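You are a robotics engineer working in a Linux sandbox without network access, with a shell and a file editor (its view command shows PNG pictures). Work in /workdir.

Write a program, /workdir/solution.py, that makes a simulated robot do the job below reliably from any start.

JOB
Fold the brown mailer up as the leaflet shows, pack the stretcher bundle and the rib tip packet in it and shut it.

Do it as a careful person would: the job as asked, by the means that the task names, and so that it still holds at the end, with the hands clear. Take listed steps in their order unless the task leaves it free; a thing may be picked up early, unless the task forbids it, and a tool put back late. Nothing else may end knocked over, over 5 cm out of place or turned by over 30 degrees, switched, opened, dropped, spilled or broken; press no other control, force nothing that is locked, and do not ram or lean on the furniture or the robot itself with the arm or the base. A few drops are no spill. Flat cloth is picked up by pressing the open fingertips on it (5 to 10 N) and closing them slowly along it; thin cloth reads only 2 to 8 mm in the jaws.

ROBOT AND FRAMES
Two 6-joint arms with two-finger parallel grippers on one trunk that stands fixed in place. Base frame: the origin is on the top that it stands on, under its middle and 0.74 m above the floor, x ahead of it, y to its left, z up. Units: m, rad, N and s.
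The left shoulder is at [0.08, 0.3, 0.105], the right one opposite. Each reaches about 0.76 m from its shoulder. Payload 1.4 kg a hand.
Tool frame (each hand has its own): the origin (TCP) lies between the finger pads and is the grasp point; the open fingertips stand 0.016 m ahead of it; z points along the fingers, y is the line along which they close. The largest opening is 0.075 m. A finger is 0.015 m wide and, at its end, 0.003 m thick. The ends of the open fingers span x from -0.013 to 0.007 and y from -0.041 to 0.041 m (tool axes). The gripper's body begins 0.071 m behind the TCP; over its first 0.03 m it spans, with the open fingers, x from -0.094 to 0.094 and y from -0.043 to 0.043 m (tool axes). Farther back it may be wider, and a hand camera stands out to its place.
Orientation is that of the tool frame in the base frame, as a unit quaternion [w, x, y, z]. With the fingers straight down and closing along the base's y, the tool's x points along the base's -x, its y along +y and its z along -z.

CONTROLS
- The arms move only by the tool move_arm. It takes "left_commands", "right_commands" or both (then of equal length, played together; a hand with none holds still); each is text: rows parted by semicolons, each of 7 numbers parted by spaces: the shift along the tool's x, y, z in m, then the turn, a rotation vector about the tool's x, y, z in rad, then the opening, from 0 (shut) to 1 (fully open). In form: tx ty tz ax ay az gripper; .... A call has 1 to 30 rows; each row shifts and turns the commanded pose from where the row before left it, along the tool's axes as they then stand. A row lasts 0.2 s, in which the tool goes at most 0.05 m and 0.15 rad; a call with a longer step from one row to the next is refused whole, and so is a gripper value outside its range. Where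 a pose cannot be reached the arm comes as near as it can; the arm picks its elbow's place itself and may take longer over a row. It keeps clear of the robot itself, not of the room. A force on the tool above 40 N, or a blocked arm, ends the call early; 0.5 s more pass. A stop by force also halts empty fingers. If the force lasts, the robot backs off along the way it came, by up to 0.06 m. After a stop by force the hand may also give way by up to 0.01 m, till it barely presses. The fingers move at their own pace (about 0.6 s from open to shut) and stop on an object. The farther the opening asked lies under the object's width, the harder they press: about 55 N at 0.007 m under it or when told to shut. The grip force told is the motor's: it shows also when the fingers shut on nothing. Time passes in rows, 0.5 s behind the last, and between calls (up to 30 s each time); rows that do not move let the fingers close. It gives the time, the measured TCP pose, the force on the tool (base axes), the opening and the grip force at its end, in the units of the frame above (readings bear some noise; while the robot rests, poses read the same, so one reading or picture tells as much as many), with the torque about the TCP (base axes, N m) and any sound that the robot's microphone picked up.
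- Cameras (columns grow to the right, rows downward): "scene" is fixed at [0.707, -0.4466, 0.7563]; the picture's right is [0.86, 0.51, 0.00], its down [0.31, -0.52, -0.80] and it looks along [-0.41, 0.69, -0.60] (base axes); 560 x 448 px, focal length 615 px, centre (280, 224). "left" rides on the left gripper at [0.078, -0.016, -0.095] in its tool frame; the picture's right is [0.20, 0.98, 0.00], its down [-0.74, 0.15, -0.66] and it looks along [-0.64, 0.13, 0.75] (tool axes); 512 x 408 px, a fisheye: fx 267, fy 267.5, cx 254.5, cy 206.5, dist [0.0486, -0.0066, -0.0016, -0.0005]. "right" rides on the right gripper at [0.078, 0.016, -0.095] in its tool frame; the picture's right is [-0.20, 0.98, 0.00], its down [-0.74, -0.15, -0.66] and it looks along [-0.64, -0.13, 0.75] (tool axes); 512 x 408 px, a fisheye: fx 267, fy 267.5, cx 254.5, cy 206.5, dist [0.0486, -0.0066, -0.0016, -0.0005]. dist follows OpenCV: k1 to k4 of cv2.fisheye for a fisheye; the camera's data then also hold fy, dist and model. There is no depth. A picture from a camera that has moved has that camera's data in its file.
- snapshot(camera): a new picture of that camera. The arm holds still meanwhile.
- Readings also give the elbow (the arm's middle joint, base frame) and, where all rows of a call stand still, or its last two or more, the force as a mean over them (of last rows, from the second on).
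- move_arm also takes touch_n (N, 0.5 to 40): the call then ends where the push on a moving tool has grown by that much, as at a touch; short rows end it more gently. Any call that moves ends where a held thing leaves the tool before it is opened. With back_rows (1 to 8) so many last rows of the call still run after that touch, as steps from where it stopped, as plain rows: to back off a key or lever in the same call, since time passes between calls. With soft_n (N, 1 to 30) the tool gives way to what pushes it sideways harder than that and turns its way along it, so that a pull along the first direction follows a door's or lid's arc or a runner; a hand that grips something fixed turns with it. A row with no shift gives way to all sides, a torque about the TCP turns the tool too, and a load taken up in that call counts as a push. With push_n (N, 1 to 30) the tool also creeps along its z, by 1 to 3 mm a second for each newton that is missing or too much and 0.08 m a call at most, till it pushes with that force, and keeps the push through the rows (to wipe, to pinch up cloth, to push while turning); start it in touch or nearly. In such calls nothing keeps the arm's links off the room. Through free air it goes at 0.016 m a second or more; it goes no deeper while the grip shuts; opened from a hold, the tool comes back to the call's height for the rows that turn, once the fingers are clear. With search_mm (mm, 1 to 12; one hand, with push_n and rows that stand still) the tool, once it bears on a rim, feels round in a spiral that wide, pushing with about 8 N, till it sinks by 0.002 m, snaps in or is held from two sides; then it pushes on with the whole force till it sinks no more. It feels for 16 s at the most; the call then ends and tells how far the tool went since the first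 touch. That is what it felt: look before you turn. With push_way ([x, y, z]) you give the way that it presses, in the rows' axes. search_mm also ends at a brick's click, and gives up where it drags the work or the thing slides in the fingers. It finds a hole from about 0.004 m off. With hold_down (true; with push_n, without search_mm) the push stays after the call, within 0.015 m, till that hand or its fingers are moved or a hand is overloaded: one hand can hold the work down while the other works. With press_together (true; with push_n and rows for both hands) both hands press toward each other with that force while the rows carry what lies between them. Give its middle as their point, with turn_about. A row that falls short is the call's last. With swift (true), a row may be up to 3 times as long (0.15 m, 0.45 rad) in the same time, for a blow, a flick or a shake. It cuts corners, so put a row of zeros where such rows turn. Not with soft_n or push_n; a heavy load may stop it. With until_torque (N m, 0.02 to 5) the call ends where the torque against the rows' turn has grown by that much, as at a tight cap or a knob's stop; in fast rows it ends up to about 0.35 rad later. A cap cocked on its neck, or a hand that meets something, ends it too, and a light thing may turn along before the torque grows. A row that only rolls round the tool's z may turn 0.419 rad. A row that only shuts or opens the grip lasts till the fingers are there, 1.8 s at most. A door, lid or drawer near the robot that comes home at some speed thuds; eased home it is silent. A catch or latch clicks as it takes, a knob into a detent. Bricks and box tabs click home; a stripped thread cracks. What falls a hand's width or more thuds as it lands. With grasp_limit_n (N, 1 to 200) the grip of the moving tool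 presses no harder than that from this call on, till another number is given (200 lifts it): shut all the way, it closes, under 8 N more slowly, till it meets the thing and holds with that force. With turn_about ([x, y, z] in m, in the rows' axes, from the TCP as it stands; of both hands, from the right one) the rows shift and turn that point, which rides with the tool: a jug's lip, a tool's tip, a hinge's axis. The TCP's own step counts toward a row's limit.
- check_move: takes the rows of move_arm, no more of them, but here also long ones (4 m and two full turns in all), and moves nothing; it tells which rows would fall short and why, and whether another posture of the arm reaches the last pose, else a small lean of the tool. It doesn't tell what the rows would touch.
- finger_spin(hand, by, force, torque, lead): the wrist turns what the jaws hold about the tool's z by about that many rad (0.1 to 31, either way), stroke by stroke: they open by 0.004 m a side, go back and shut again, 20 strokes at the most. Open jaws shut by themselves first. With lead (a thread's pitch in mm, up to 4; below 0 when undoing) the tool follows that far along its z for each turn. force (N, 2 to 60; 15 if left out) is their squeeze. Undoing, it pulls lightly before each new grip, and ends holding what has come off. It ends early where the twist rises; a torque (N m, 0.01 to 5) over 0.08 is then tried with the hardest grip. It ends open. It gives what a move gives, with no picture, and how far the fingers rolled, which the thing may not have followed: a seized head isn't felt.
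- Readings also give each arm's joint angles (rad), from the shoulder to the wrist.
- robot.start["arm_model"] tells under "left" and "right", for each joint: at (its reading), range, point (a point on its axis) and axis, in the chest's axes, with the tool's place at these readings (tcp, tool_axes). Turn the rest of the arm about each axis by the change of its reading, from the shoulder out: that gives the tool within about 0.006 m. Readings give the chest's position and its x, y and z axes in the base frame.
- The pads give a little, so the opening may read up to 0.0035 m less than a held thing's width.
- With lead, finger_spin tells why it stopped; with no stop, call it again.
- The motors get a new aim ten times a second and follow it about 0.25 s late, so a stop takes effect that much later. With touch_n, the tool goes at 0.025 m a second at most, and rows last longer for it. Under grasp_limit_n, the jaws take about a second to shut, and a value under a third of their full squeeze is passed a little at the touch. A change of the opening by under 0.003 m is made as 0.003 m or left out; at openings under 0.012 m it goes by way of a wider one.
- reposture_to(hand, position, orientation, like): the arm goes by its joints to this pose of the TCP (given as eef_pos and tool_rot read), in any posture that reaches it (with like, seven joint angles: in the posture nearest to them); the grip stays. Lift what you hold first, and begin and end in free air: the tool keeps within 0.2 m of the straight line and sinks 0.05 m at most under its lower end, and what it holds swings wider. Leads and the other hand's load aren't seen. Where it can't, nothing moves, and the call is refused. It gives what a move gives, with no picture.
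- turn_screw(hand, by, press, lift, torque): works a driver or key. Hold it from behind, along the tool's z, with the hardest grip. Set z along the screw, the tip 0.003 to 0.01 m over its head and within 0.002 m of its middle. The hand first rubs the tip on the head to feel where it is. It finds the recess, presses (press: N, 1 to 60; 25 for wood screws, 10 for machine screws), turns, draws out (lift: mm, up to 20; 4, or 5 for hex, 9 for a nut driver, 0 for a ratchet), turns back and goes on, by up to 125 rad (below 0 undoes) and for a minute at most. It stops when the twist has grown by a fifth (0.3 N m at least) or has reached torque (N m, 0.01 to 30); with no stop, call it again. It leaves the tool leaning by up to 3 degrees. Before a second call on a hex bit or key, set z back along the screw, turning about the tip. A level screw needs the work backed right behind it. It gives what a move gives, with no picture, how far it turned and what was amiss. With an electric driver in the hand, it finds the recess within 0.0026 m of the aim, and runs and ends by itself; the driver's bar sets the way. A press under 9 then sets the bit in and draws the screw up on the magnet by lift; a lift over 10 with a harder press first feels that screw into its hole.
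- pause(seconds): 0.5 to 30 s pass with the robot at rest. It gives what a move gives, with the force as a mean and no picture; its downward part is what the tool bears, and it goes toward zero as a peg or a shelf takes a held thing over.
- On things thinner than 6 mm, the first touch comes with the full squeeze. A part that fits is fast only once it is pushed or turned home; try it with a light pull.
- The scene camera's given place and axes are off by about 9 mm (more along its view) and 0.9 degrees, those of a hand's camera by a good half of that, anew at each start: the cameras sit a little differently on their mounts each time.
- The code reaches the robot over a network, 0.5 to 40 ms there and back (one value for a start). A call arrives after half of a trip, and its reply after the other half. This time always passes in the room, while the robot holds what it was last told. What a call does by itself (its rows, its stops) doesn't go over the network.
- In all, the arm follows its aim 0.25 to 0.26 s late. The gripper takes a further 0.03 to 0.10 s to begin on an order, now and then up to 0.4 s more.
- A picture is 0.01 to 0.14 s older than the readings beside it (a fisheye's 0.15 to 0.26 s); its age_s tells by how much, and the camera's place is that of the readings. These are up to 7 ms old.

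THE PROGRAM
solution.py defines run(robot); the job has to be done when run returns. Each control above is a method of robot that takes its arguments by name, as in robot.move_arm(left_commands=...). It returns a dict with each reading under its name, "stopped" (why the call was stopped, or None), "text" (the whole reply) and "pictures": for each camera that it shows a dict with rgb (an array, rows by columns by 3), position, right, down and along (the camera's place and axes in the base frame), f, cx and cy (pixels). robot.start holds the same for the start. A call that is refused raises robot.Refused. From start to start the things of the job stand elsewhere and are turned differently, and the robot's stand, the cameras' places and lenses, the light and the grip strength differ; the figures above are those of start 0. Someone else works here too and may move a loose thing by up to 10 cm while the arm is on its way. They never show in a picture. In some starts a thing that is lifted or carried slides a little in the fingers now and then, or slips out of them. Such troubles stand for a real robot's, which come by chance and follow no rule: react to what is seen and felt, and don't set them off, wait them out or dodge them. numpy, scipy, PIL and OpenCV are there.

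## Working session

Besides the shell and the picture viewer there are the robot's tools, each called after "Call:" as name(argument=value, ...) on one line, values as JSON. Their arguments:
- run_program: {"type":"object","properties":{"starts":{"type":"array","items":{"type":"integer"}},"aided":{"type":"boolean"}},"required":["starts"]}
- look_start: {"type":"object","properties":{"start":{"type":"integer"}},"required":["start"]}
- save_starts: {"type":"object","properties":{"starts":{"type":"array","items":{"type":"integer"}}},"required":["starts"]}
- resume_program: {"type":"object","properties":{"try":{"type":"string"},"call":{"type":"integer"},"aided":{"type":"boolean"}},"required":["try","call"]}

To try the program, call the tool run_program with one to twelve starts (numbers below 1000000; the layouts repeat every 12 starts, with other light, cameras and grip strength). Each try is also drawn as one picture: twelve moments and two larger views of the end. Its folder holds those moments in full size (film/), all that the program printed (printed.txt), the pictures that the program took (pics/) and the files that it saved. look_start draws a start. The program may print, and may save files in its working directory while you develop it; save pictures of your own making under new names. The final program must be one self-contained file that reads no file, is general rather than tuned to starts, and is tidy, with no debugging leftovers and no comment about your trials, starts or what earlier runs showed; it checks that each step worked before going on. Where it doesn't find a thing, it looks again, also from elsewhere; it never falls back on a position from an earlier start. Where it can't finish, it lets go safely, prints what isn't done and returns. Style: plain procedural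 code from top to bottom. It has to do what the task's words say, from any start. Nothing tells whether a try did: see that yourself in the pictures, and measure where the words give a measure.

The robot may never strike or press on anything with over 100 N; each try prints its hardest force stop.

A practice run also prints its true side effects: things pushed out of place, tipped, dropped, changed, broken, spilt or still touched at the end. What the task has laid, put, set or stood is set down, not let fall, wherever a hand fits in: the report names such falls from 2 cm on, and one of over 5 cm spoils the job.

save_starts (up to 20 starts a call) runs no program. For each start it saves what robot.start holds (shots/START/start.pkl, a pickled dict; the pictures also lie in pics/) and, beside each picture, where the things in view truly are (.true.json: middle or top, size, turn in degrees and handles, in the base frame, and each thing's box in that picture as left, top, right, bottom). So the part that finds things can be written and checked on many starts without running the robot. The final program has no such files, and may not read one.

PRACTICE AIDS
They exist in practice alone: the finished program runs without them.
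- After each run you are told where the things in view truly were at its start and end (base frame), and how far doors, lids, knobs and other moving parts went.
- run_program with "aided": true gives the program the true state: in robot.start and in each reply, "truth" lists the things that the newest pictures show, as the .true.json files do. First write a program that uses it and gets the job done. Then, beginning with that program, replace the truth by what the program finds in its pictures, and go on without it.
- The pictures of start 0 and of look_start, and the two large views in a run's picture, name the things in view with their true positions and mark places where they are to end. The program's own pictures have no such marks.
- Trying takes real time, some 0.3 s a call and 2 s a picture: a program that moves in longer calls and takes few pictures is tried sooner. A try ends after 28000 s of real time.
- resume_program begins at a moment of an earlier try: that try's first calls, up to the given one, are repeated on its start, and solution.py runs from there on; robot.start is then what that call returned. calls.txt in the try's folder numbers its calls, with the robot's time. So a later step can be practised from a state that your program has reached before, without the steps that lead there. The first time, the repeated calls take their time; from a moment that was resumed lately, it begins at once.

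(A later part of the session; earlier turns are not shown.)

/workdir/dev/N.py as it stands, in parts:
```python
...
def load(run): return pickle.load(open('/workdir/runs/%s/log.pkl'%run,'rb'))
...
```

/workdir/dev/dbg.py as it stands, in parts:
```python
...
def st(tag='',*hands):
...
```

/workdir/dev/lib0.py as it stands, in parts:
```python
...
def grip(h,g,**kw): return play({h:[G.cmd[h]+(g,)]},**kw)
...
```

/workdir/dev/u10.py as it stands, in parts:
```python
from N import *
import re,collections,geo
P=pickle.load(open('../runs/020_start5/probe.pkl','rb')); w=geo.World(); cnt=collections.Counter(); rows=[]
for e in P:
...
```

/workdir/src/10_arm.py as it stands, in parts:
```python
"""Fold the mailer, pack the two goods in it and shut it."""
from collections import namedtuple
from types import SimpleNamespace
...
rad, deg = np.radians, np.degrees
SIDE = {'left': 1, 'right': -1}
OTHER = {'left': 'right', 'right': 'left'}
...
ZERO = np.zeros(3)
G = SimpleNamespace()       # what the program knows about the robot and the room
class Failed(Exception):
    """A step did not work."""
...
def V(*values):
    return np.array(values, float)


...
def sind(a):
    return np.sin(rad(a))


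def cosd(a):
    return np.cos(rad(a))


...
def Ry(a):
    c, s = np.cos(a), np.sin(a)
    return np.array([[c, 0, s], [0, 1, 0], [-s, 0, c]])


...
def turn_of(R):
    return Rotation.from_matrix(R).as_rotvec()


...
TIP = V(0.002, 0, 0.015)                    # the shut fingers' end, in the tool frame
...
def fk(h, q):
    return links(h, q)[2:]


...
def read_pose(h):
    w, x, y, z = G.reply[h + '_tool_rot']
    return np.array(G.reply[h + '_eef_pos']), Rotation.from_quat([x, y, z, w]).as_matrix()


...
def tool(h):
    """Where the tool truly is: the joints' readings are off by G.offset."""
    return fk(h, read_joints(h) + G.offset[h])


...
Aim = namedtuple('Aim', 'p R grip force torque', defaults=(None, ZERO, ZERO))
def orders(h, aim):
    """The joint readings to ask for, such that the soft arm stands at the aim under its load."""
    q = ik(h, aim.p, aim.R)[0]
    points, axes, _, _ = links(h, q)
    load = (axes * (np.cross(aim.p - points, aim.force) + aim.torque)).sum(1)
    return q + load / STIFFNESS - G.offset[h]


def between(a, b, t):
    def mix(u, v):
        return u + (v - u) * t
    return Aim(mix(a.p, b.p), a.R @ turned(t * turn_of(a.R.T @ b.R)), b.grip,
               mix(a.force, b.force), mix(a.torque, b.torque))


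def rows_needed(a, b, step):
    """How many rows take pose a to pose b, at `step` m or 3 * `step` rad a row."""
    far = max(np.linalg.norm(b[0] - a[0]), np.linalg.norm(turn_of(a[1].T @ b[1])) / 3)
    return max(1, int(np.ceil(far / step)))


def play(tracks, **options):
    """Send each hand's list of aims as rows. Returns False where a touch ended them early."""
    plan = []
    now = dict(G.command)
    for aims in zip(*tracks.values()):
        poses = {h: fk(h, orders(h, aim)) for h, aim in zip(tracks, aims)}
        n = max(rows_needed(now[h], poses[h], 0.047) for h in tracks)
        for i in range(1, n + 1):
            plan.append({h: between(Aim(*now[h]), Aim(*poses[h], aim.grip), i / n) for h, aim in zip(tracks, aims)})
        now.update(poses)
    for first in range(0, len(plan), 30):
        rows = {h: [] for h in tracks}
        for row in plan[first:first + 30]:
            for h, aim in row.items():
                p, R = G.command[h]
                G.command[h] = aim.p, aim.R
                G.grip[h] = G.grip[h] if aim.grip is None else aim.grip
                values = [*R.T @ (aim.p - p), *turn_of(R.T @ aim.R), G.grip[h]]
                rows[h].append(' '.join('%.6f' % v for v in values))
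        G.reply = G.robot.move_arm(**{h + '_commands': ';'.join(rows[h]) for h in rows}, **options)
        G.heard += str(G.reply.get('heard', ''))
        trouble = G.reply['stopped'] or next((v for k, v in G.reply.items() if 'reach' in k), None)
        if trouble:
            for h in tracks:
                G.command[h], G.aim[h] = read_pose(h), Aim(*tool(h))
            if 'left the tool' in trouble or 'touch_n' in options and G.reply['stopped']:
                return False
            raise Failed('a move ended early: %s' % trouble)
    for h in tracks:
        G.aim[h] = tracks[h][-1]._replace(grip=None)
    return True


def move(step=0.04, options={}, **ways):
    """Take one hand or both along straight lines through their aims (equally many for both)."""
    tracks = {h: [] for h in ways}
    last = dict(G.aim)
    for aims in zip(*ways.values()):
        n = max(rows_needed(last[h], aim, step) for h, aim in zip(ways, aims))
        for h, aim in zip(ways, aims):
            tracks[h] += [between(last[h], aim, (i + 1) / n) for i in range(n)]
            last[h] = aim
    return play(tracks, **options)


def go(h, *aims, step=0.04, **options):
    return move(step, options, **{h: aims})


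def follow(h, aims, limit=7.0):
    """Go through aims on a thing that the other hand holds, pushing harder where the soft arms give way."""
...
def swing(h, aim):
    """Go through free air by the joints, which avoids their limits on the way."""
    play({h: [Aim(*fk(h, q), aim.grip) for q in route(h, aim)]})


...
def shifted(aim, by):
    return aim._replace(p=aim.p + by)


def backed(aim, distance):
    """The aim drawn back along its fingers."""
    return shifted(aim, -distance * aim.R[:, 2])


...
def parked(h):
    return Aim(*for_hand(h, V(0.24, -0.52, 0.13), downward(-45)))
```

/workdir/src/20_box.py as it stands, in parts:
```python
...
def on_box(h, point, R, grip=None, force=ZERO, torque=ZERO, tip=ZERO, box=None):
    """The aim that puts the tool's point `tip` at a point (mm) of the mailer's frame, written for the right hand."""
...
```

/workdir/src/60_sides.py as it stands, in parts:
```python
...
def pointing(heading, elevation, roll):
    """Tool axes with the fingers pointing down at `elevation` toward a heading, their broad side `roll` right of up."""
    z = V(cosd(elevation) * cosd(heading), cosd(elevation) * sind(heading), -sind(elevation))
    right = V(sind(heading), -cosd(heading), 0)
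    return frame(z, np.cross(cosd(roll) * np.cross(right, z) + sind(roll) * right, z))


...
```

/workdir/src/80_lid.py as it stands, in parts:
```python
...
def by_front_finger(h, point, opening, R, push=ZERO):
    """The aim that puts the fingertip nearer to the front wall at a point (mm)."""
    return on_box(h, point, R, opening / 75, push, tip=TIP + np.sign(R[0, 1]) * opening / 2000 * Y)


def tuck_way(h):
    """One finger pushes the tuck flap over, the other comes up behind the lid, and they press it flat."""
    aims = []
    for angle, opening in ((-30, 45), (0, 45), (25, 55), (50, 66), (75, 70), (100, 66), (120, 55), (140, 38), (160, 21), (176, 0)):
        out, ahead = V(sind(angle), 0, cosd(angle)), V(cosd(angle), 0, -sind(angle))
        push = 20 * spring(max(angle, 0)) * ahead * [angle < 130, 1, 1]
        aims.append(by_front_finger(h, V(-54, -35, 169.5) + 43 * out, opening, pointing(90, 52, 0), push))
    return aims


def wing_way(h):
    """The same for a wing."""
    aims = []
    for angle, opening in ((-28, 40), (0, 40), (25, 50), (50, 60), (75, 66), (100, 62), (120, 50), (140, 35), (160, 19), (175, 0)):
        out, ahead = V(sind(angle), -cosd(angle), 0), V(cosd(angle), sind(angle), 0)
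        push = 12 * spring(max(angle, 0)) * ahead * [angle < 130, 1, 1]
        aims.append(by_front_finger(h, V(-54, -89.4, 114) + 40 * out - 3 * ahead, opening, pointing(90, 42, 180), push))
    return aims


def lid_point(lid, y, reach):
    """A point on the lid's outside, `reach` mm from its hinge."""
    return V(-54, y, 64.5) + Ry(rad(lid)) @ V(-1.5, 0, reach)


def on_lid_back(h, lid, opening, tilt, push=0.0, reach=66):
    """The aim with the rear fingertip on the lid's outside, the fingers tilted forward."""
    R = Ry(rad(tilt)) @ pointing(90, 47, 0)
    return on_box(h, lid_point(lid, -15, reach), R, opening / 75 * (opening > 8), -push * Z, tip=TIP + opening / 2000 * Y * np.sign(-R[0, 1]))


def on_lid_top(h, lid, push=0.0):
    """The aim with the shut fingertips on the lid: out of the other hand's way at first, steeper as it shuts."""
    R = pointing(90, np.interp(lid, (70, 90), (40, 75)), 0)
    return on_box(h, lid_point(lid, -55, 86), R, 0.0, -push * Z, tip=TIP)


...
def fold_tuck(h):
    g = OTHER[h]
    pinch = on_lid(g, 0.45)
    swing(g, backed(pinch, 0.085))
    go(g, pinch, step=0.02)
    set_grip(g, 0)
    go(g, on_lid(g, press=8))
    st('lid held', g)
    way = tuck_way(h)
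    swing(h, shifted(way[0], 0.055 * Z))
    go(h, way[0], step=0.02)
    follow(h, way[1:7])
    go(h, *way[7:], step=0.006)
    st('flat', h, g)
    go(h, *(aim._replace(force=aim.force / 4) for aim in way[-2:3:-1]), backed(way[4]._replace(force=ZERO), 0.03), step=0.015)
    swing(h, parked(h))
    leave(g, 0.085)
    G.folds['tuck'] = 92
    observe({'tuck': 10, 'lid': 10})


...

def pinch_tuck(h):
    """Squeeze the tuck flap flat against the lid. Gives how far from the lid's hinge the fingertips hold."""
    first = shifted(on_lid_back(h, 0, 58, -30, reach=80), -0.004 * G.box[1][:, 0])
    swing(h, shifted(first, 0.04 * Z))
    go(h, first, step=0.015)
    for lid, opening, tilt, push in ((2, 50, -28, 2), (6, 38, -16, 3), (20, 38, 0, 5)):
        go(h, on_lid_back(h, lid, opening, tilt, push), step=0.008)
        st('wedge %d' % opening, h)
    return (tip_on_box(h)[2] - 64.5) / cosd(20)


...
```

```bash
cd /workdir && python3 - <<'E'
p='src/10_arm.py'; s=open(p).read()
a=s.index('def play('); b=s.index('def move(')
s=s[:a]+'''def play(tracks, **options):
    """Send each hand's list of aims as rows. Returns False where a touch ended them early."""
    plan = []
    now = dict(G.command)
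    for number, aims in enumerate(zip(*tracks.values())):
        poses = {h: fk(h, orders(h, aim)) for h, aim in zip(tracks, aims)}
        n = max(rows_needed(now[h], poses[h], 0.047) for h in tracks)
        plan += [(number, {h: between(Aim(*now[h]), Aim(*poses[h], aim.grip), (i + 1) / n) for h, aim in zip(tracks, aims)})
                 for i in range(n)]
        now.update(poses)
    while plan:
        part, plan, rows = plan[:30], plan[30:], {h: [] for h in tracks}
        for _, row in part:
            for h, aim in row.items():
                p, R = G.command[h]
                G.command[h] = aim.p, aim.R
                G.grip[h] = G.grip[h] if aim.grip is None else aim.grip
                values = [*R.T @ (aim.p - p), *turn_of(R.T @ aim.R), G.grip[h]]
                rows[h].append(' '.join('%.6f' % v for v in values))
        G.reply = G.robot.move_arm(**{h + '_commands': ';'.join(rows[h]) for h in rows}, **options)
        G.heard += str(G.reply.get('heard', ''))
        trouble = G.reply['stopped'] or next((v for k, v in G.reply.items() if 'reach' in k), None)
        if trouble:
            # A stop takes the arms' pressure off: their commands are then their readings.
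            slack = [h for h in SIDE if h in tracks or np.linalg.norm(G.reply[h + '_contact_force']) < 2]
            G.command.update({h: read_pose(h) for h in slack})
            if 'left the tool' in trouble:
                G.heard += 'slip'
                row = re.search(r'row (\\d+)', trouble)
                number = part[min(int(row[1]), len(part)) - 1 if row else -1][0]
                rest = {h: aims[number:] for h, aims in tracks.items()}
                count = min(len(aims) for aims in rest.values())
                return play({h: rest.get(h, [G.aim[h]] * count) for h in slack}, **options)
            G.aim.update({h: Aim(*tool(h)) for h in slack})
            if 'touch_n' in options and G.reply['stopped']:
                return False
            raise Failed('a move ended early: %s' % trouble)
    for h in tracks:
        G.aim[h] = tracks[h][-1]._replace(grip=None)
    return True


'''+s[b:]
s=s.replace("from collections import namedtuple","import re\nfrom collections import namedtuple")
open(p,'w').write(s)

p='src/80_lid.py'; s=open(p).read()
a=s.index('def tuck_way'); b=s.index('def wing_way')
s=s[:a]+'''def tuck_way(h):
    """One finger pushes the tuck flap over; not far, since its spring is to hold the lid shut."""
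    aims = []
    for angle, opening in ((-30, 45), (0, 45), (25, 55), (50, 66), (75, 70), (102, 70)):
        out, ahead = V(sind(angle), 0, cosd(angle)), V(cosd(angle), 0, -sind(angle))
        push = np.interp(angle, (0, 25, 75, 102), (0, 4, 4, 2)) * ahead
        aims.append(by_front_finger(h, V(-54, -35, 169.5) + 43 * out, opening, pointing(90, 52, 0), push))
    return aims


'''+s[b:]
a=s.index('def on_lid_back'); b=s.index('def on_lid_top')
s=s[:a]+'''def astride(h, lid, opening, tilt, push=0.0, reach=69):
    """The aim with the rear fingertip on the lid's outside and the other one beyond the tuck flap's crease."""
    R = Ry(rad(tilt)) @ pointing(90, 47, 0)
    return on_box(h, lid_point(lid, -15, reach), R, opening / 75, -push * Z, tip=TIP - np.sign(R[0, 1]) * opening / 2000 * Y)


'''+s[b:]
s=s.replace('''    follow(h, way[1:7])
    go(h, *way[7:], step=0.006)
    st('flat', h, g)
    go(h, *(aim._replace(force=aim.force / 4) for aim in way[-2:3:-1]), backed(way[4]._replace(force=ZERO), 0.03), step=0.015)
''','''    follow(h, way[1:])
    go(h, *(aim._replace(force=ZERO) for aim in (way[4], way[3], backed(way[3], 0.02))), step=0.015)
''').replace("G.folds['tuck'] = 92","G.folds['tuck'] = 65")
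a=s.index('def pinch_tuck')
s=s[:a]+'''def lower_lid(h):
    """Take lid and tuck flap between the fingertips, bend the flap in and bring its end down behind the front wall."""
    start = G.folds['lid']
    first = astride(h, start - 3, 54, start - 30, reach=84)
    swing(h, shifted(first, 0.04 * G.box[1] @ Ry(rad(start - 20)) @ Z))
    go(h, first, step=0.015)
    way = [astride(h, start + 3, 49, start - 28), astride(h, start + 8, 42, start - 24)]
    way += [astride(h, lid, 40, lid - 31, np.interp(lid, (30, 68), (0, 4))) for lid in np.linspace(start + 14, 68, 7)]
    go(h, *way, step=0.008)
    st('lowered', h)
    for _ in range(4):
        lag = (tool(h)[0] - G.aim[h].p)[2]
        if lag < 0.001:
            break
        go(h, G.aim[h]._replace(force=np.maximum(G.aim[h].force - (0.6 + 300 * lag) * Z, -11)))
        st('more', h)


def press_lid(h):
    """Take the lid over from the other hand and press it home."""
    g = OTHER[h]
    swing(h, shifted(on_lid_top(h, 68), 0.04 * Z))
    go(h, on_lid_top(h, 69, 2), step=0.01)
    st('held', g, h)
    go(g, astride(g, 66, 44, 25), astride(g, 60, 54, 10), astride(g, 50, 68, 0), shifted(astride(g, 50, 68, 0), 0.03 * Z), step=0.012)
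    st('alone', g, h)
    swing(g, parked(g))
    for lid, push in ((78, 2), (90, 4), (90, 10)):
        go(h, on_lid_top(h, lid, push), step=0.006)
        st('top %d %d' % (lid, push), h)
        if (tool(h)[0] - G.aim[h].p)[2] > 0.01:
            break
    go(h, on_lid_top(h, lid), on_lid_top(h, 70), on_lid_top(h, 45), shifted(on_lid_top(h, 45), 0.02 * Z), step=0.01)
    swing(h, parked(h))
'''
open(p,'w').write(s)
E
grep -n "G.heard" src/*.py; python3 - <<'E'
import json,glob
for n in range(12):
    f=glob.glob('/workdir/shots/%d/pics/*scene.true.json'%n)
    if not f: print(n,'none'); continue
    t={x['name']:x for x in json.load(open(f[0]))['things']}
    print(n,*[ '%s %s %s %s'%(k.split()[-1],t[k]['centre'],t[k]['yaw'],t[k].get('box')) if k in t else k+' unseen' for k in ('stretcher bundle','rib tip packet','goods board')])
print([ (x['name'],x.get('size')) for x in json.load(open(glob.glob('/workdir/shots/0/pics/*scene.true.json')[0]))['things'] if 'mailer' not in x['name']])
E
ls shots
```

```text
src/10_arm.py:222:        G.heard += str(G.reply.get('heard', ''))
src/10_arm.py:229:                G.heard += 'slip'
src/40_start.py:13:    G.robot, G.reply, G.heard = robot, robot.start, ''
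src/60_sides.py:122:    G.heard = ''
src/60_sides.py:126:        if 'click' in G.heard:
src/60_sides.py:129:    return 'click' in G.heard
0 bundle [0.125, 0.55, 0.018] -177.0 [247, 161, 309, 189] packet [0.268, 0.552, 0.019] 94.0 [320, 185, 352, 209] goods board unseen
1 bundle [0.059, 0.146, 0.018] -179.0 [372, 280, 432, 320] packet [0.202, 0.144, 0.019] 92.0 [325, 311, 369, 349] board [0.104, 0.146, 0.005] 89.0 [313, 273, 435, 363]
2 bundle [0.123, 0.602, 0.018] 104.0 [322, 171, 339, 192] packet [0.154, 0.462, 0.019] 15.0 [298, 194, 329, 218] board [0.133, 0.558, 0.005] 12.0 [288, 164, 352, 227]
3 bundle [0.144, 0.534, 0.018] -124.0 [275, 176, 331, 208] packet [0.228, 0.649, 0.019] 147.0 [336, 158, 370, 185] goods board unseen
4 bundle [0.092, 0.596, 0.018] 126.0 [329, 158, 343, 186] packet [0.172, 0.478, 0.019] 37.0 [326, 193, 361, 216] goods board unseen
5 bundle [0.071, 0.634, 0.018] 77.0 [327, 188, 373, 207] packet [0.034, 0.496, 0.019] -12.0 [292, 199, 321, 219] goods board unseen
6 bundle [0.155, 0.599, 0.018] 43.0 [320, 150, 374, 166] packet [0.048, 0.504, 0.019] -46.0 [288, 154, 306, 176] goods board unseen
7 bundle [0.109, 0.504, 0.018] -178.0 [359, 350, 467, 394] packet [0.252, 0.505, 0.019] 93.0 [284, 364, 336, 426] board [0.154, 0.504, 0.005] 90.0 [271, 333, 495, 446]
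8 bundle [0.196, 0.577, 0.018] 160.0 [305, 179, 341, 207] packet [0.329, 0.523, 0.019] 71.0 [336, 206, 369, 227] board [0.238, 0.56, 0.005] 68.0 [289, 178, 378, 234]
9 bundle [0.211, 0.468, 0.018] -124.0 [267, 191, 324, 219] packet [0.296, 0.584, 0.019] 147.0 [334, 175, 367, 201] board [0.238, 0.505, 0.005] 144.0 [251, 181, 366, 236]
10 bundle [0.125, 0.153, 0.018] -172.0 [359, 276, 408, 319] packet [0.267, 0.168, 0.019] 99.0 None board [0.17, 0.158, 0.005] 96.0 [336, 270, 432, 359]
11 bundle [0.154, 0.603, 0.018] 115.0 [382, 339, 452, 377] packet [0.21, 0.471, 0.019] 26.0 [337, 311, 368, 349] board [0.172, 0.561, 0.005] 23.0 [326, 304, 462, 403]
[('stretcher bundle', [0.144, 0.022, 0.018]), ('rib tip packet', [0.07, 0.045, 0.019])]
0
1
10
11
2
3
4
5
6
7
8
9
```

```bash
cd /workdir && ls && ls src dev && wc -l src/*
```

```text
__pycache__
dev
pics
runs
shots
solution.py
src
start0
dev:
L.py
N.py
aid.py
body.py
calib.pkl
dbg.py
e1.py
e10.py
e11.py
e2.py
e3.py
e4.py
e5.py
e6.py
e7.py
e8.py
e9.py
geo.py
geo2.py
hinge.py
lib0.py
mk
mk.sh
mont.py
probe_rows.pkl
r2.py
r3.py
r4.py
r5.py
r6.py
r7.py
r8.py
rect.py
replay.py
s1.py
s2.py
s3.py
s4.py
t1.py
t2.py
t3.py
t4.py
t5.py
t6.py
t7.py
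tr.py
u1.py
u10.py
u11.py
u12.py
u13.py
u14.py
u15.py
u16.py
u2.py
u3.py
u4.py
u5.py
u6.py
u7.py
u8.py
u9.py
v1.py
v2.py
v3.py
v4.py
v5.py
v6.py
vis0.py
vis1.py
w1.py
w10.py
w11.py
w12.py
w2.py
w3.py
w4.py
w5.py
w6.py
w7.py
w8.py
w9.py
x1.py
x2.py

src:
10_arm.py
20_box.py
30_see.py
40_start.py
50_walls.py
60_sides.py
80_lid.py
  349 src/10_arm.py
  106 src/20_box.py
  214 src/30_see.py
  120 src/40_start.py
  189 src/50_walls.py
  175 src/60_sides.py
  124 src/80_lid.py
 1277 total
```

```bash
cd /workdir && cat src/10_arm.py
```

```text
"""Fold the mailer, pack the two goods in it and shut it."""
import re
from collections import namedtuple
from types import SimpleNamespace

import cv2
import numpy as np
from scipy.optimize import least_squares
from scipy.spatial.distance import cdist
from scipy.spatial.transform import Rotation

rad, deg = np.radians, np.degrees
SIDE = {'left': 1, 'right': -1}
OTHER = {'left': 'right', 'right': 'left'}
X, Y, Z = np.eye(3)
ZERO = np.zeros(3)
G = SimpleNamespace()       # what the program knows about the robot and the room


class Failed(Exception):
    """A step did not work."""


# ---------------------------------------------------------------- geometry

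def V(*values):
    return np.array(values, float)


def unit(v):
    return v / (np.linalg.norm(v, axis=-1, keepdims=True) + 1e-12)


def sind(a):
    return np.sin(rad(a))


def cosd(a):
    return np.cos(rad(a))


def Rx(a):
    c, s = np.cos(a), np.sin(a)
    return np.array([[1, 0, 0], [0, c, -s], [0, s, c]])


def Ry(a):
    c, s = np.cos(a), np.sin(a)
    return np.array([[c, 0, s], [0, 1, 0], [-s, 0, c]])


def Rz(a):
    c, s = np.cos(a), np.sin(a)
    return np.array([[c, -s, 0], [s, c, 0], [0, 0, 1]])


def turn_of(R):
    return Rotation.from_matrix(R).as_rotvec()


def turned(v):
    return Rotation.from_rotvec(v).as_matrix()


def frame(z, y):
    """Tool axes with the fingers along z, closing as nearly along y as they can."""
    z = unit(z)
    y = unit(y - z * (y @ z))
    return np.column_stack([np.cross(y, z), y, z])


def downward(heading, lean=0, toward=None):
    """Fingers down, the camera's side facing away from `heading`; the tips lean `toward` a heading (degrees)."""
    toward = heading if toward is None else toward
    return turned(rad(lean) * V(sind(toward), -cosd(toward), 0)) @ Rz(rad(heading)) @ Ry(np.pi)


# ---------------------------------------------------------------- the arms

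JOINT_LOW = V(-2.583, -1.536, 0.035, -1.536, 0.035, -2.059)
JOINT_HIGH = V(3.019, 2.059, 3.054, 1.536, 3.107, 2.059)
STIFFNESS = V(80, 80, 80, 10, 11, 10)       # N m / rad
UPPER_ARM, FOREARM, WRIST, HAND = 0.264, V(-0.06, 0, 0.245), 0.074, V(0.044, 0, 0.1663)
TIP = V(0.002, 0, 0.015)                    # the shut fingers' end, in the tool frame


def foot(h):
    return V(0.06, 0.3 * SIDE[h], 0.105)


def links(h, q):
    """Each joint's point and axis, and the tool's pose."""
    s = SIDE[h]
    R1 = Rz(-s * q[0])
    R2 = R1 @ Ry(q[1])
    R3 = R2 @ Ry(q[2])
    R4 = R3 @ Ry(q[3])
    R5 = R4 @ Rx(-s * (q[4] - np.pi / 2))
    R6 = R5 @ Rz(-s * q[5])
    p2 = foot(h) + 0.02 * R1[:, 0]
    p3 = p2 + UPPER_ARM * R2[:, 2]
    p4 = p3 + R3 @ FOREARM
    p5 = p4 + WRIST * R4[:, 2]
    axes = [-s * Z, R2[:, 1], R2[:, 1], R2[:, 1], -s * R4[:, 0], -s * R6[:, 2]]
    return np.array([foot(h), p2, p3, p4, p5, p5]), np.array(axes), p5 + R6 @ HAND, R6


def fk(h, q):
    return links(h, q)[2:]


def ik(h, p, R):
    """The joint angles for a tool pose, and how far they are from their limits."""
    s = SIDE[h]
    d = p - R @ HAND - foot(h)
    yaw = np.arctan2(d[1], d[0])
    M = Rz(-yaw) @ R
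    pitch = np.arctan2(M[0, 2], M[2, 2]) % (2 * np.pi)
    M = Ry(-pitch) @ M
    side = np.arctan2(-M[1, 2], M[2, 2])
    M = Rx(-side) @ M
    r, z = np.hypot(d[0], d[1]) - 0.02 - WRIST * np.sin(pitch), d[2] - WRIST * np.cos(pitch)
    fore = np.linalg.norm(FOREARM)
    stretch = (r * r + z * z - UPPER_ARM ** 2 - fore ** 2) / (2 * UPPER_ARM * fore)
    bend = np.arccos(np.clip(stretch, -1, 1))
    q2 = np.arctan2(r, z) - np.arctan2(fore * np.sin(bend), UPPER_ARM + fore * np.cos(bend))
    q3 = bend + np.arctan2(-FOREARM[0], FOREARM[2])
    q = V(-s * yaw, q2, q3, pitch - q2 - q3, np.pi / 2 - s * side, -s * np.arctan2(M[1, 0], M[0, 0]))
    return q, min((q - JOINT_LOW).min(), (JOINT_HIGH - q).min(), 2 * (0.97 - stretch))


def balls(h, q):
    """The arm as a set of balls: middle and radius."""
    points, axes, p, R = links(h, q)
    elbow, wrist = points[2], points[3]
    found = [[*(elbow + (wrist - elbow) * t), 0.05] for t in (0, 0.25, 0.5, 0.75)]
    found += [[*wrist, 0.042], [*(points[4] + 0.068 * SIDE[h] * axes[4]), 0.043]]
    for x, z, radius in ((-44, -170, 40), (-44, -125, 36), (-70, -85, 46), (-20, -85, 46), (84, -105, 22),
                         (35, -110, 15), (-25, -45, 32), (-3, -5, 18)):
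        found.append([*(p + R @ V(x, 0, z) / 1000), radius / 1000])
    return np.array(found)


def room(h, aim):
    """How much room an arm has at an aim, in m: to its joints' limits, the trunk and both arms' feet."""
    q, spare = ik(h, aim.p, aim.R)
    body = balls(h, q)[4:]
    posts = np.array([(0, 0, 0.045), (*foot(h)[:2], 0.095), (*foot(OTHER[h])[:2], 0.05)])
    gaps = np.linalg.norm(body[:, None, :2] - posts[:, :2], axis=-1) - body[:, 3:] - posts[:, 2]
    return min(spare / 4, gaps.min())


def apart(left, right):
    """The gap between the two arms at their aims."""
    a, b = (balls(h, ik(h, aim.p, aim.R)[0]) for h, aim in zip(SIDE, (left, right)))
    return (np.linalg.norm(a[:, None, :3] - b[:, :3], axis=-1) - a[:, 3:] - b[:, 3]).min()


def read_pose(h):
    w, x, y, z = G.reply[h + '_tool_rot']
    return np.array(G.reply[h + '_eef_pos']), Rotation.from_quat([x, y, z, w]).as_matrix()


def read_joints(h):
    return ik(h, *read_pose(h))[0]


def tool(h):
    """Where the tool truly is: the joints' readings are off by G.offset."""
    return fk(h, read_joints(h) + G.offset[h])


def width(h):
    return G.reply[h + '_width']


# A true tool pose, the opening (None: as it is), and the force and torque that the tool is to exert there.
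Aim = namedtuple('Aim', 'p R grip force torque', defaults=(None, ZERO, ZERO))


def orders(h, aim):
    """The joint readings to ask for, such that the soft arm stands at the aim under its load."""
    q = ik(h, aim.p, aim.R)[0]
    points, axes, _, _ = links(h, q)
    load = (axes * (np.cross(aim.p - points, aim.force) + aim.torque)).sum(1)
    return q + load / STIFFNESS - G.offset[h]


def between(a, b, t):
    def mix(u, v):
        return u + (v - u) * t
    return Aim(mix(a.p, b.p), a.R @ turned(t * turn_of(a.R.T @ b.R)), b.grip,
               mix(a.force, b.force), mix(a.torque, b.torque))


def rows_needed(a, b, step):
    """How many rows take pose a to pose b, at `step` m or 3 * `step` rad a row."""
    far = max(np.linalg.norm(b[0] - a[0]), np.linalg.norm(turn_of(a[1].T @ b[1])) / 3)
    return max(1, int(np.ceil(far / step)))


def play(tracks, **options):
    """Send each hand's list of aims as rows. Returns False where a touch ended them early."""
    plan = []
    now = dict(G.command)
    for number, aims in enumerate(zip(*tracks.values())):
        poses = {h: fk(h, orders(h, aim)) for h, aim in zip(tracks, aims)}
        n = max(rows_needed(now[h], poses[h], 0.047) for h in tracks)
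        plan += [(number, {h: between(Aim(*now[h]), Aim(*poses[h], aim.grip), (i + 1) / n) for h, aim in zip(tracks, aims)})
                 for i in range(n)]
        now.update(poses)
    while plan:
        part, plan, rows = plan[:30], plan[30:], {h: [] for h in tracks}
        for _, row in part:
            for h, aim in row.items():
                p, R = G.command[h]
                G.command[h] = aim.p, aim.R
                G.grip[h] = G.grip[h] if aim.grip is None else aim.grip
                values = [*R.T @ (aim.p - p), *turn_of(R.T @ aim.R), G.grip[h]]
                rows[h].append(' '.join('%.6f' % v for v in values))
        G.reply = G.robot.move_arm(**{h + '_commands': ';'.join(rows[h]) for h in rows}, **options)
        G.heard += str(G.reply.get('heard', ''))
        trouble = G.reply['stopped'] or next((v for k, v in G.reply.items() if 'reach' in k), None)
        if trouble:
            # A stop takes the arms' pressure off: their commands are then their readings.
            slack = [h for h in SIDE if h in tracks or np.linalg.norm(G.reply[h + '_contact_force']) < 2]
            G.command.update({h: read_pose(h) for h in slack})
            if 'left the tool' in trouble:
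                G.heard += 'slip'
                row = re.search(r'row (\d+)', trouble)
                number = part[min(int(row[1]), len(part)) - 1 if row else -1][0]
                rest = {h: aims[number:] for h, aims in tracks.items()}
                count = min(len(aims) for aims in rest.values())
                return play({h: rest.get(h, [G.aim[h]] * count) for h in slack}, **options)
            G.aim.update({h: Aim(*tool(h)) for h in slack})
            if 'touch_n' in options and G.reply['stopped']:
                return False
            raise Failed('a move ended early: %s' % trouble)
    for h in tracks:
        G.aim[h] = tracks[h][-1]._replace(grip=None)
    return True


def move(step=0.04, options={}, **ways):
    """Take one hand or both along straight lines through their aims (equally many for both)."""
    tracks = {h: [] for h in ways}
    last = dict(G.aim)
    for aims in zip(*ways.values()):
        n = max(rows_needed(last[h], aim, step) for h, aim in zip(ways, aims))
        for h, aim in zip(ways, aims):
            tracks[h] += [between(last[h], aim, (i + 1) / n) for i in range(n)]
            last[h] = aim
    return play(tracks, **options)


def go(h, *aims, step=0.04, **options):
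    return move(step, options, **{h: aims})


def follow(h, aims, limit=7.0):
    """Go through aims on a thing that the other hand holds, pushing harder where the soft arms give way."""
    g, extra = OTHER[h], ZERO
    p0, R0 = tool(g)
    for aim in aims:
        go(h, aim._replace(force=aim.force + extra), step=0.01)
        p, R = tool(g)
        points, axes, _, _ = links(h, ik(h, aim.p, aim.R)[0])
        levers = np.cross(axes, aim.p - points)
        extra = extra + 0.8 * np.linalg.solve(levers.T / STIFFNESS @ levers, p + R @ R0.T @ (aim.p - p0) - tool(h)[0])
        extra *= min(1, limit / np.linalg.norm(extra))
        st('follow %s' % extra.round(1), h, g)


FINGER_BALLS = np.array([(1, 1, 11, 6), (-3, 2, 0, 10), (-10, 4, -17, 16), (-8, 9, -40, 16), (-36, 9, -42, 18),
                         (-8, 11, -62, 16), (-42, 11, -62, 16), (-76, 11, -60, 19)]) / 1000
BODY_BALLS = np.array([(x, y, -86, 23) for x in (-76, -43, -10) for y in (-24, 24)] + [(84, 16, -105, 21), (84, -16, -105, 21),
                      (55, 0, -108, 16), (25, 0, -112, 14), (-44, 0, -125, 34), (-44, 0, -165, 36)]) / 1000


def clearance(h, q, opening, obstacles):
    """How far an arm is from the table and from some balls."""
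    fingers = FINGER_BALLS + opening * V(0, 0.0375, 0, 0)
    hand, (p, R) = np.vstack([fingers, fingers * [1, -1, 1, 1], BODY_BALLS]), fk(h, q)
    arm = np.vstack([balls(h, q)[:6], np.column_stack([p + hand[:, :3] @ R.T, hand[:, 3]])])
    gaps = cdist(arm[:, :3], obstacles[:, :3]) - arm[:, 3:] - obstacles[:, 3]
    return min(gaps.min(), (arm[:, 2] - arm[:, 3] + (arm[:, 0] - arm[:, 3] > G.edge)).min())


def route(h, aim):
    """Joint angles on a way to an aim that stays clear of the mailer, the goods and the other arm."""
    start, end, other = (ik(g, a.p, a.R)[0] for g, a in ((h, G.aim[h]), (h, aim), (OTHER[h], G.aim[OTHER[h]])))
    obstacles = np.vstack([things_in_the_way(), balls(OTHER[h], other)])
    opening = G.grip[h] if aim.grip is None else aim.grip

    def free(q):
        return min(clearance(h, q, opening, obstacles), room(h, Aim(*fk(h, q))))

    ends, random, best = (free(start), free(end)), np.random.default_rng(0), (-9, None)
    for spread in np.linspace(0, 0.7, 300):
        via = start + (end - start) * random.uniform(0.2, 0.8) + spread * random.normal(size=6) * V(0.5, 0.7, 0.7, 1, 0.6, 0.6)
        way = [q for a, b in ((start, via), (via, end)) for q in np.linspace(a, b, 2 + int(np.abs(b - a).max() / 0.1))[1:]]
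        worst = 9
        for k in random.permutation(len(way)):
            needed = min(0.025, *(gap + 0.04 * np.abs(way[k] - q).max() for gap, q in zip(ends, (start, end))))
            worst = min(worst, free(way[k]) - needed)
            if worst < best[0]:
                break
        best = max(best, (worst, way), key=lambda found: found[0])
        if best[0] > -0.003:
            break
    return best[1]


def swing(h, aim):
    """Go through free air by the joints, which avoids their limits on the way."""
    play({h: [Aim(*fk(h, q), aim.grip) for q in route(h, aim)]})


def set_grip(h, opening, **options):
    play({h: [G.aim[h]._replace(grip=opening)]}, **options)


def shifted(aim, by):
    return aim._replace(p=aim.p + by)


def backed(aim, distance):
    """The aim drawn back along its fingers."""
    return shifted(aim, -distance * aim.R[:, 2])


def anchor(h, aim):
    """Go to an aim in free air in a way that also tells exactly what the arm's command is."""
    p, R = fk(h, orders(h, aim))
    x, y, z, w = Rotation.from_matrix(R).as_quat().tolist()
    G.reply = G.robot.reposture_to(hand=h, position=p.tolist(), orientation=[w, x, y, z])
    G.command[h], G.aim[h] = (p, R), aim._replace(grip=None)


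def for_hand(h, p, R):
    """Poses are written for the right hand; the left one takes their mirror image."""
    M = np.diag([1.0, -SIDE[h], 1.0])
    return M @ p, M @ R @ M


def parked(h):
    return Aim(*for_hand(h, V(0.24, -0.52, 0.13), downward(-45)))
```

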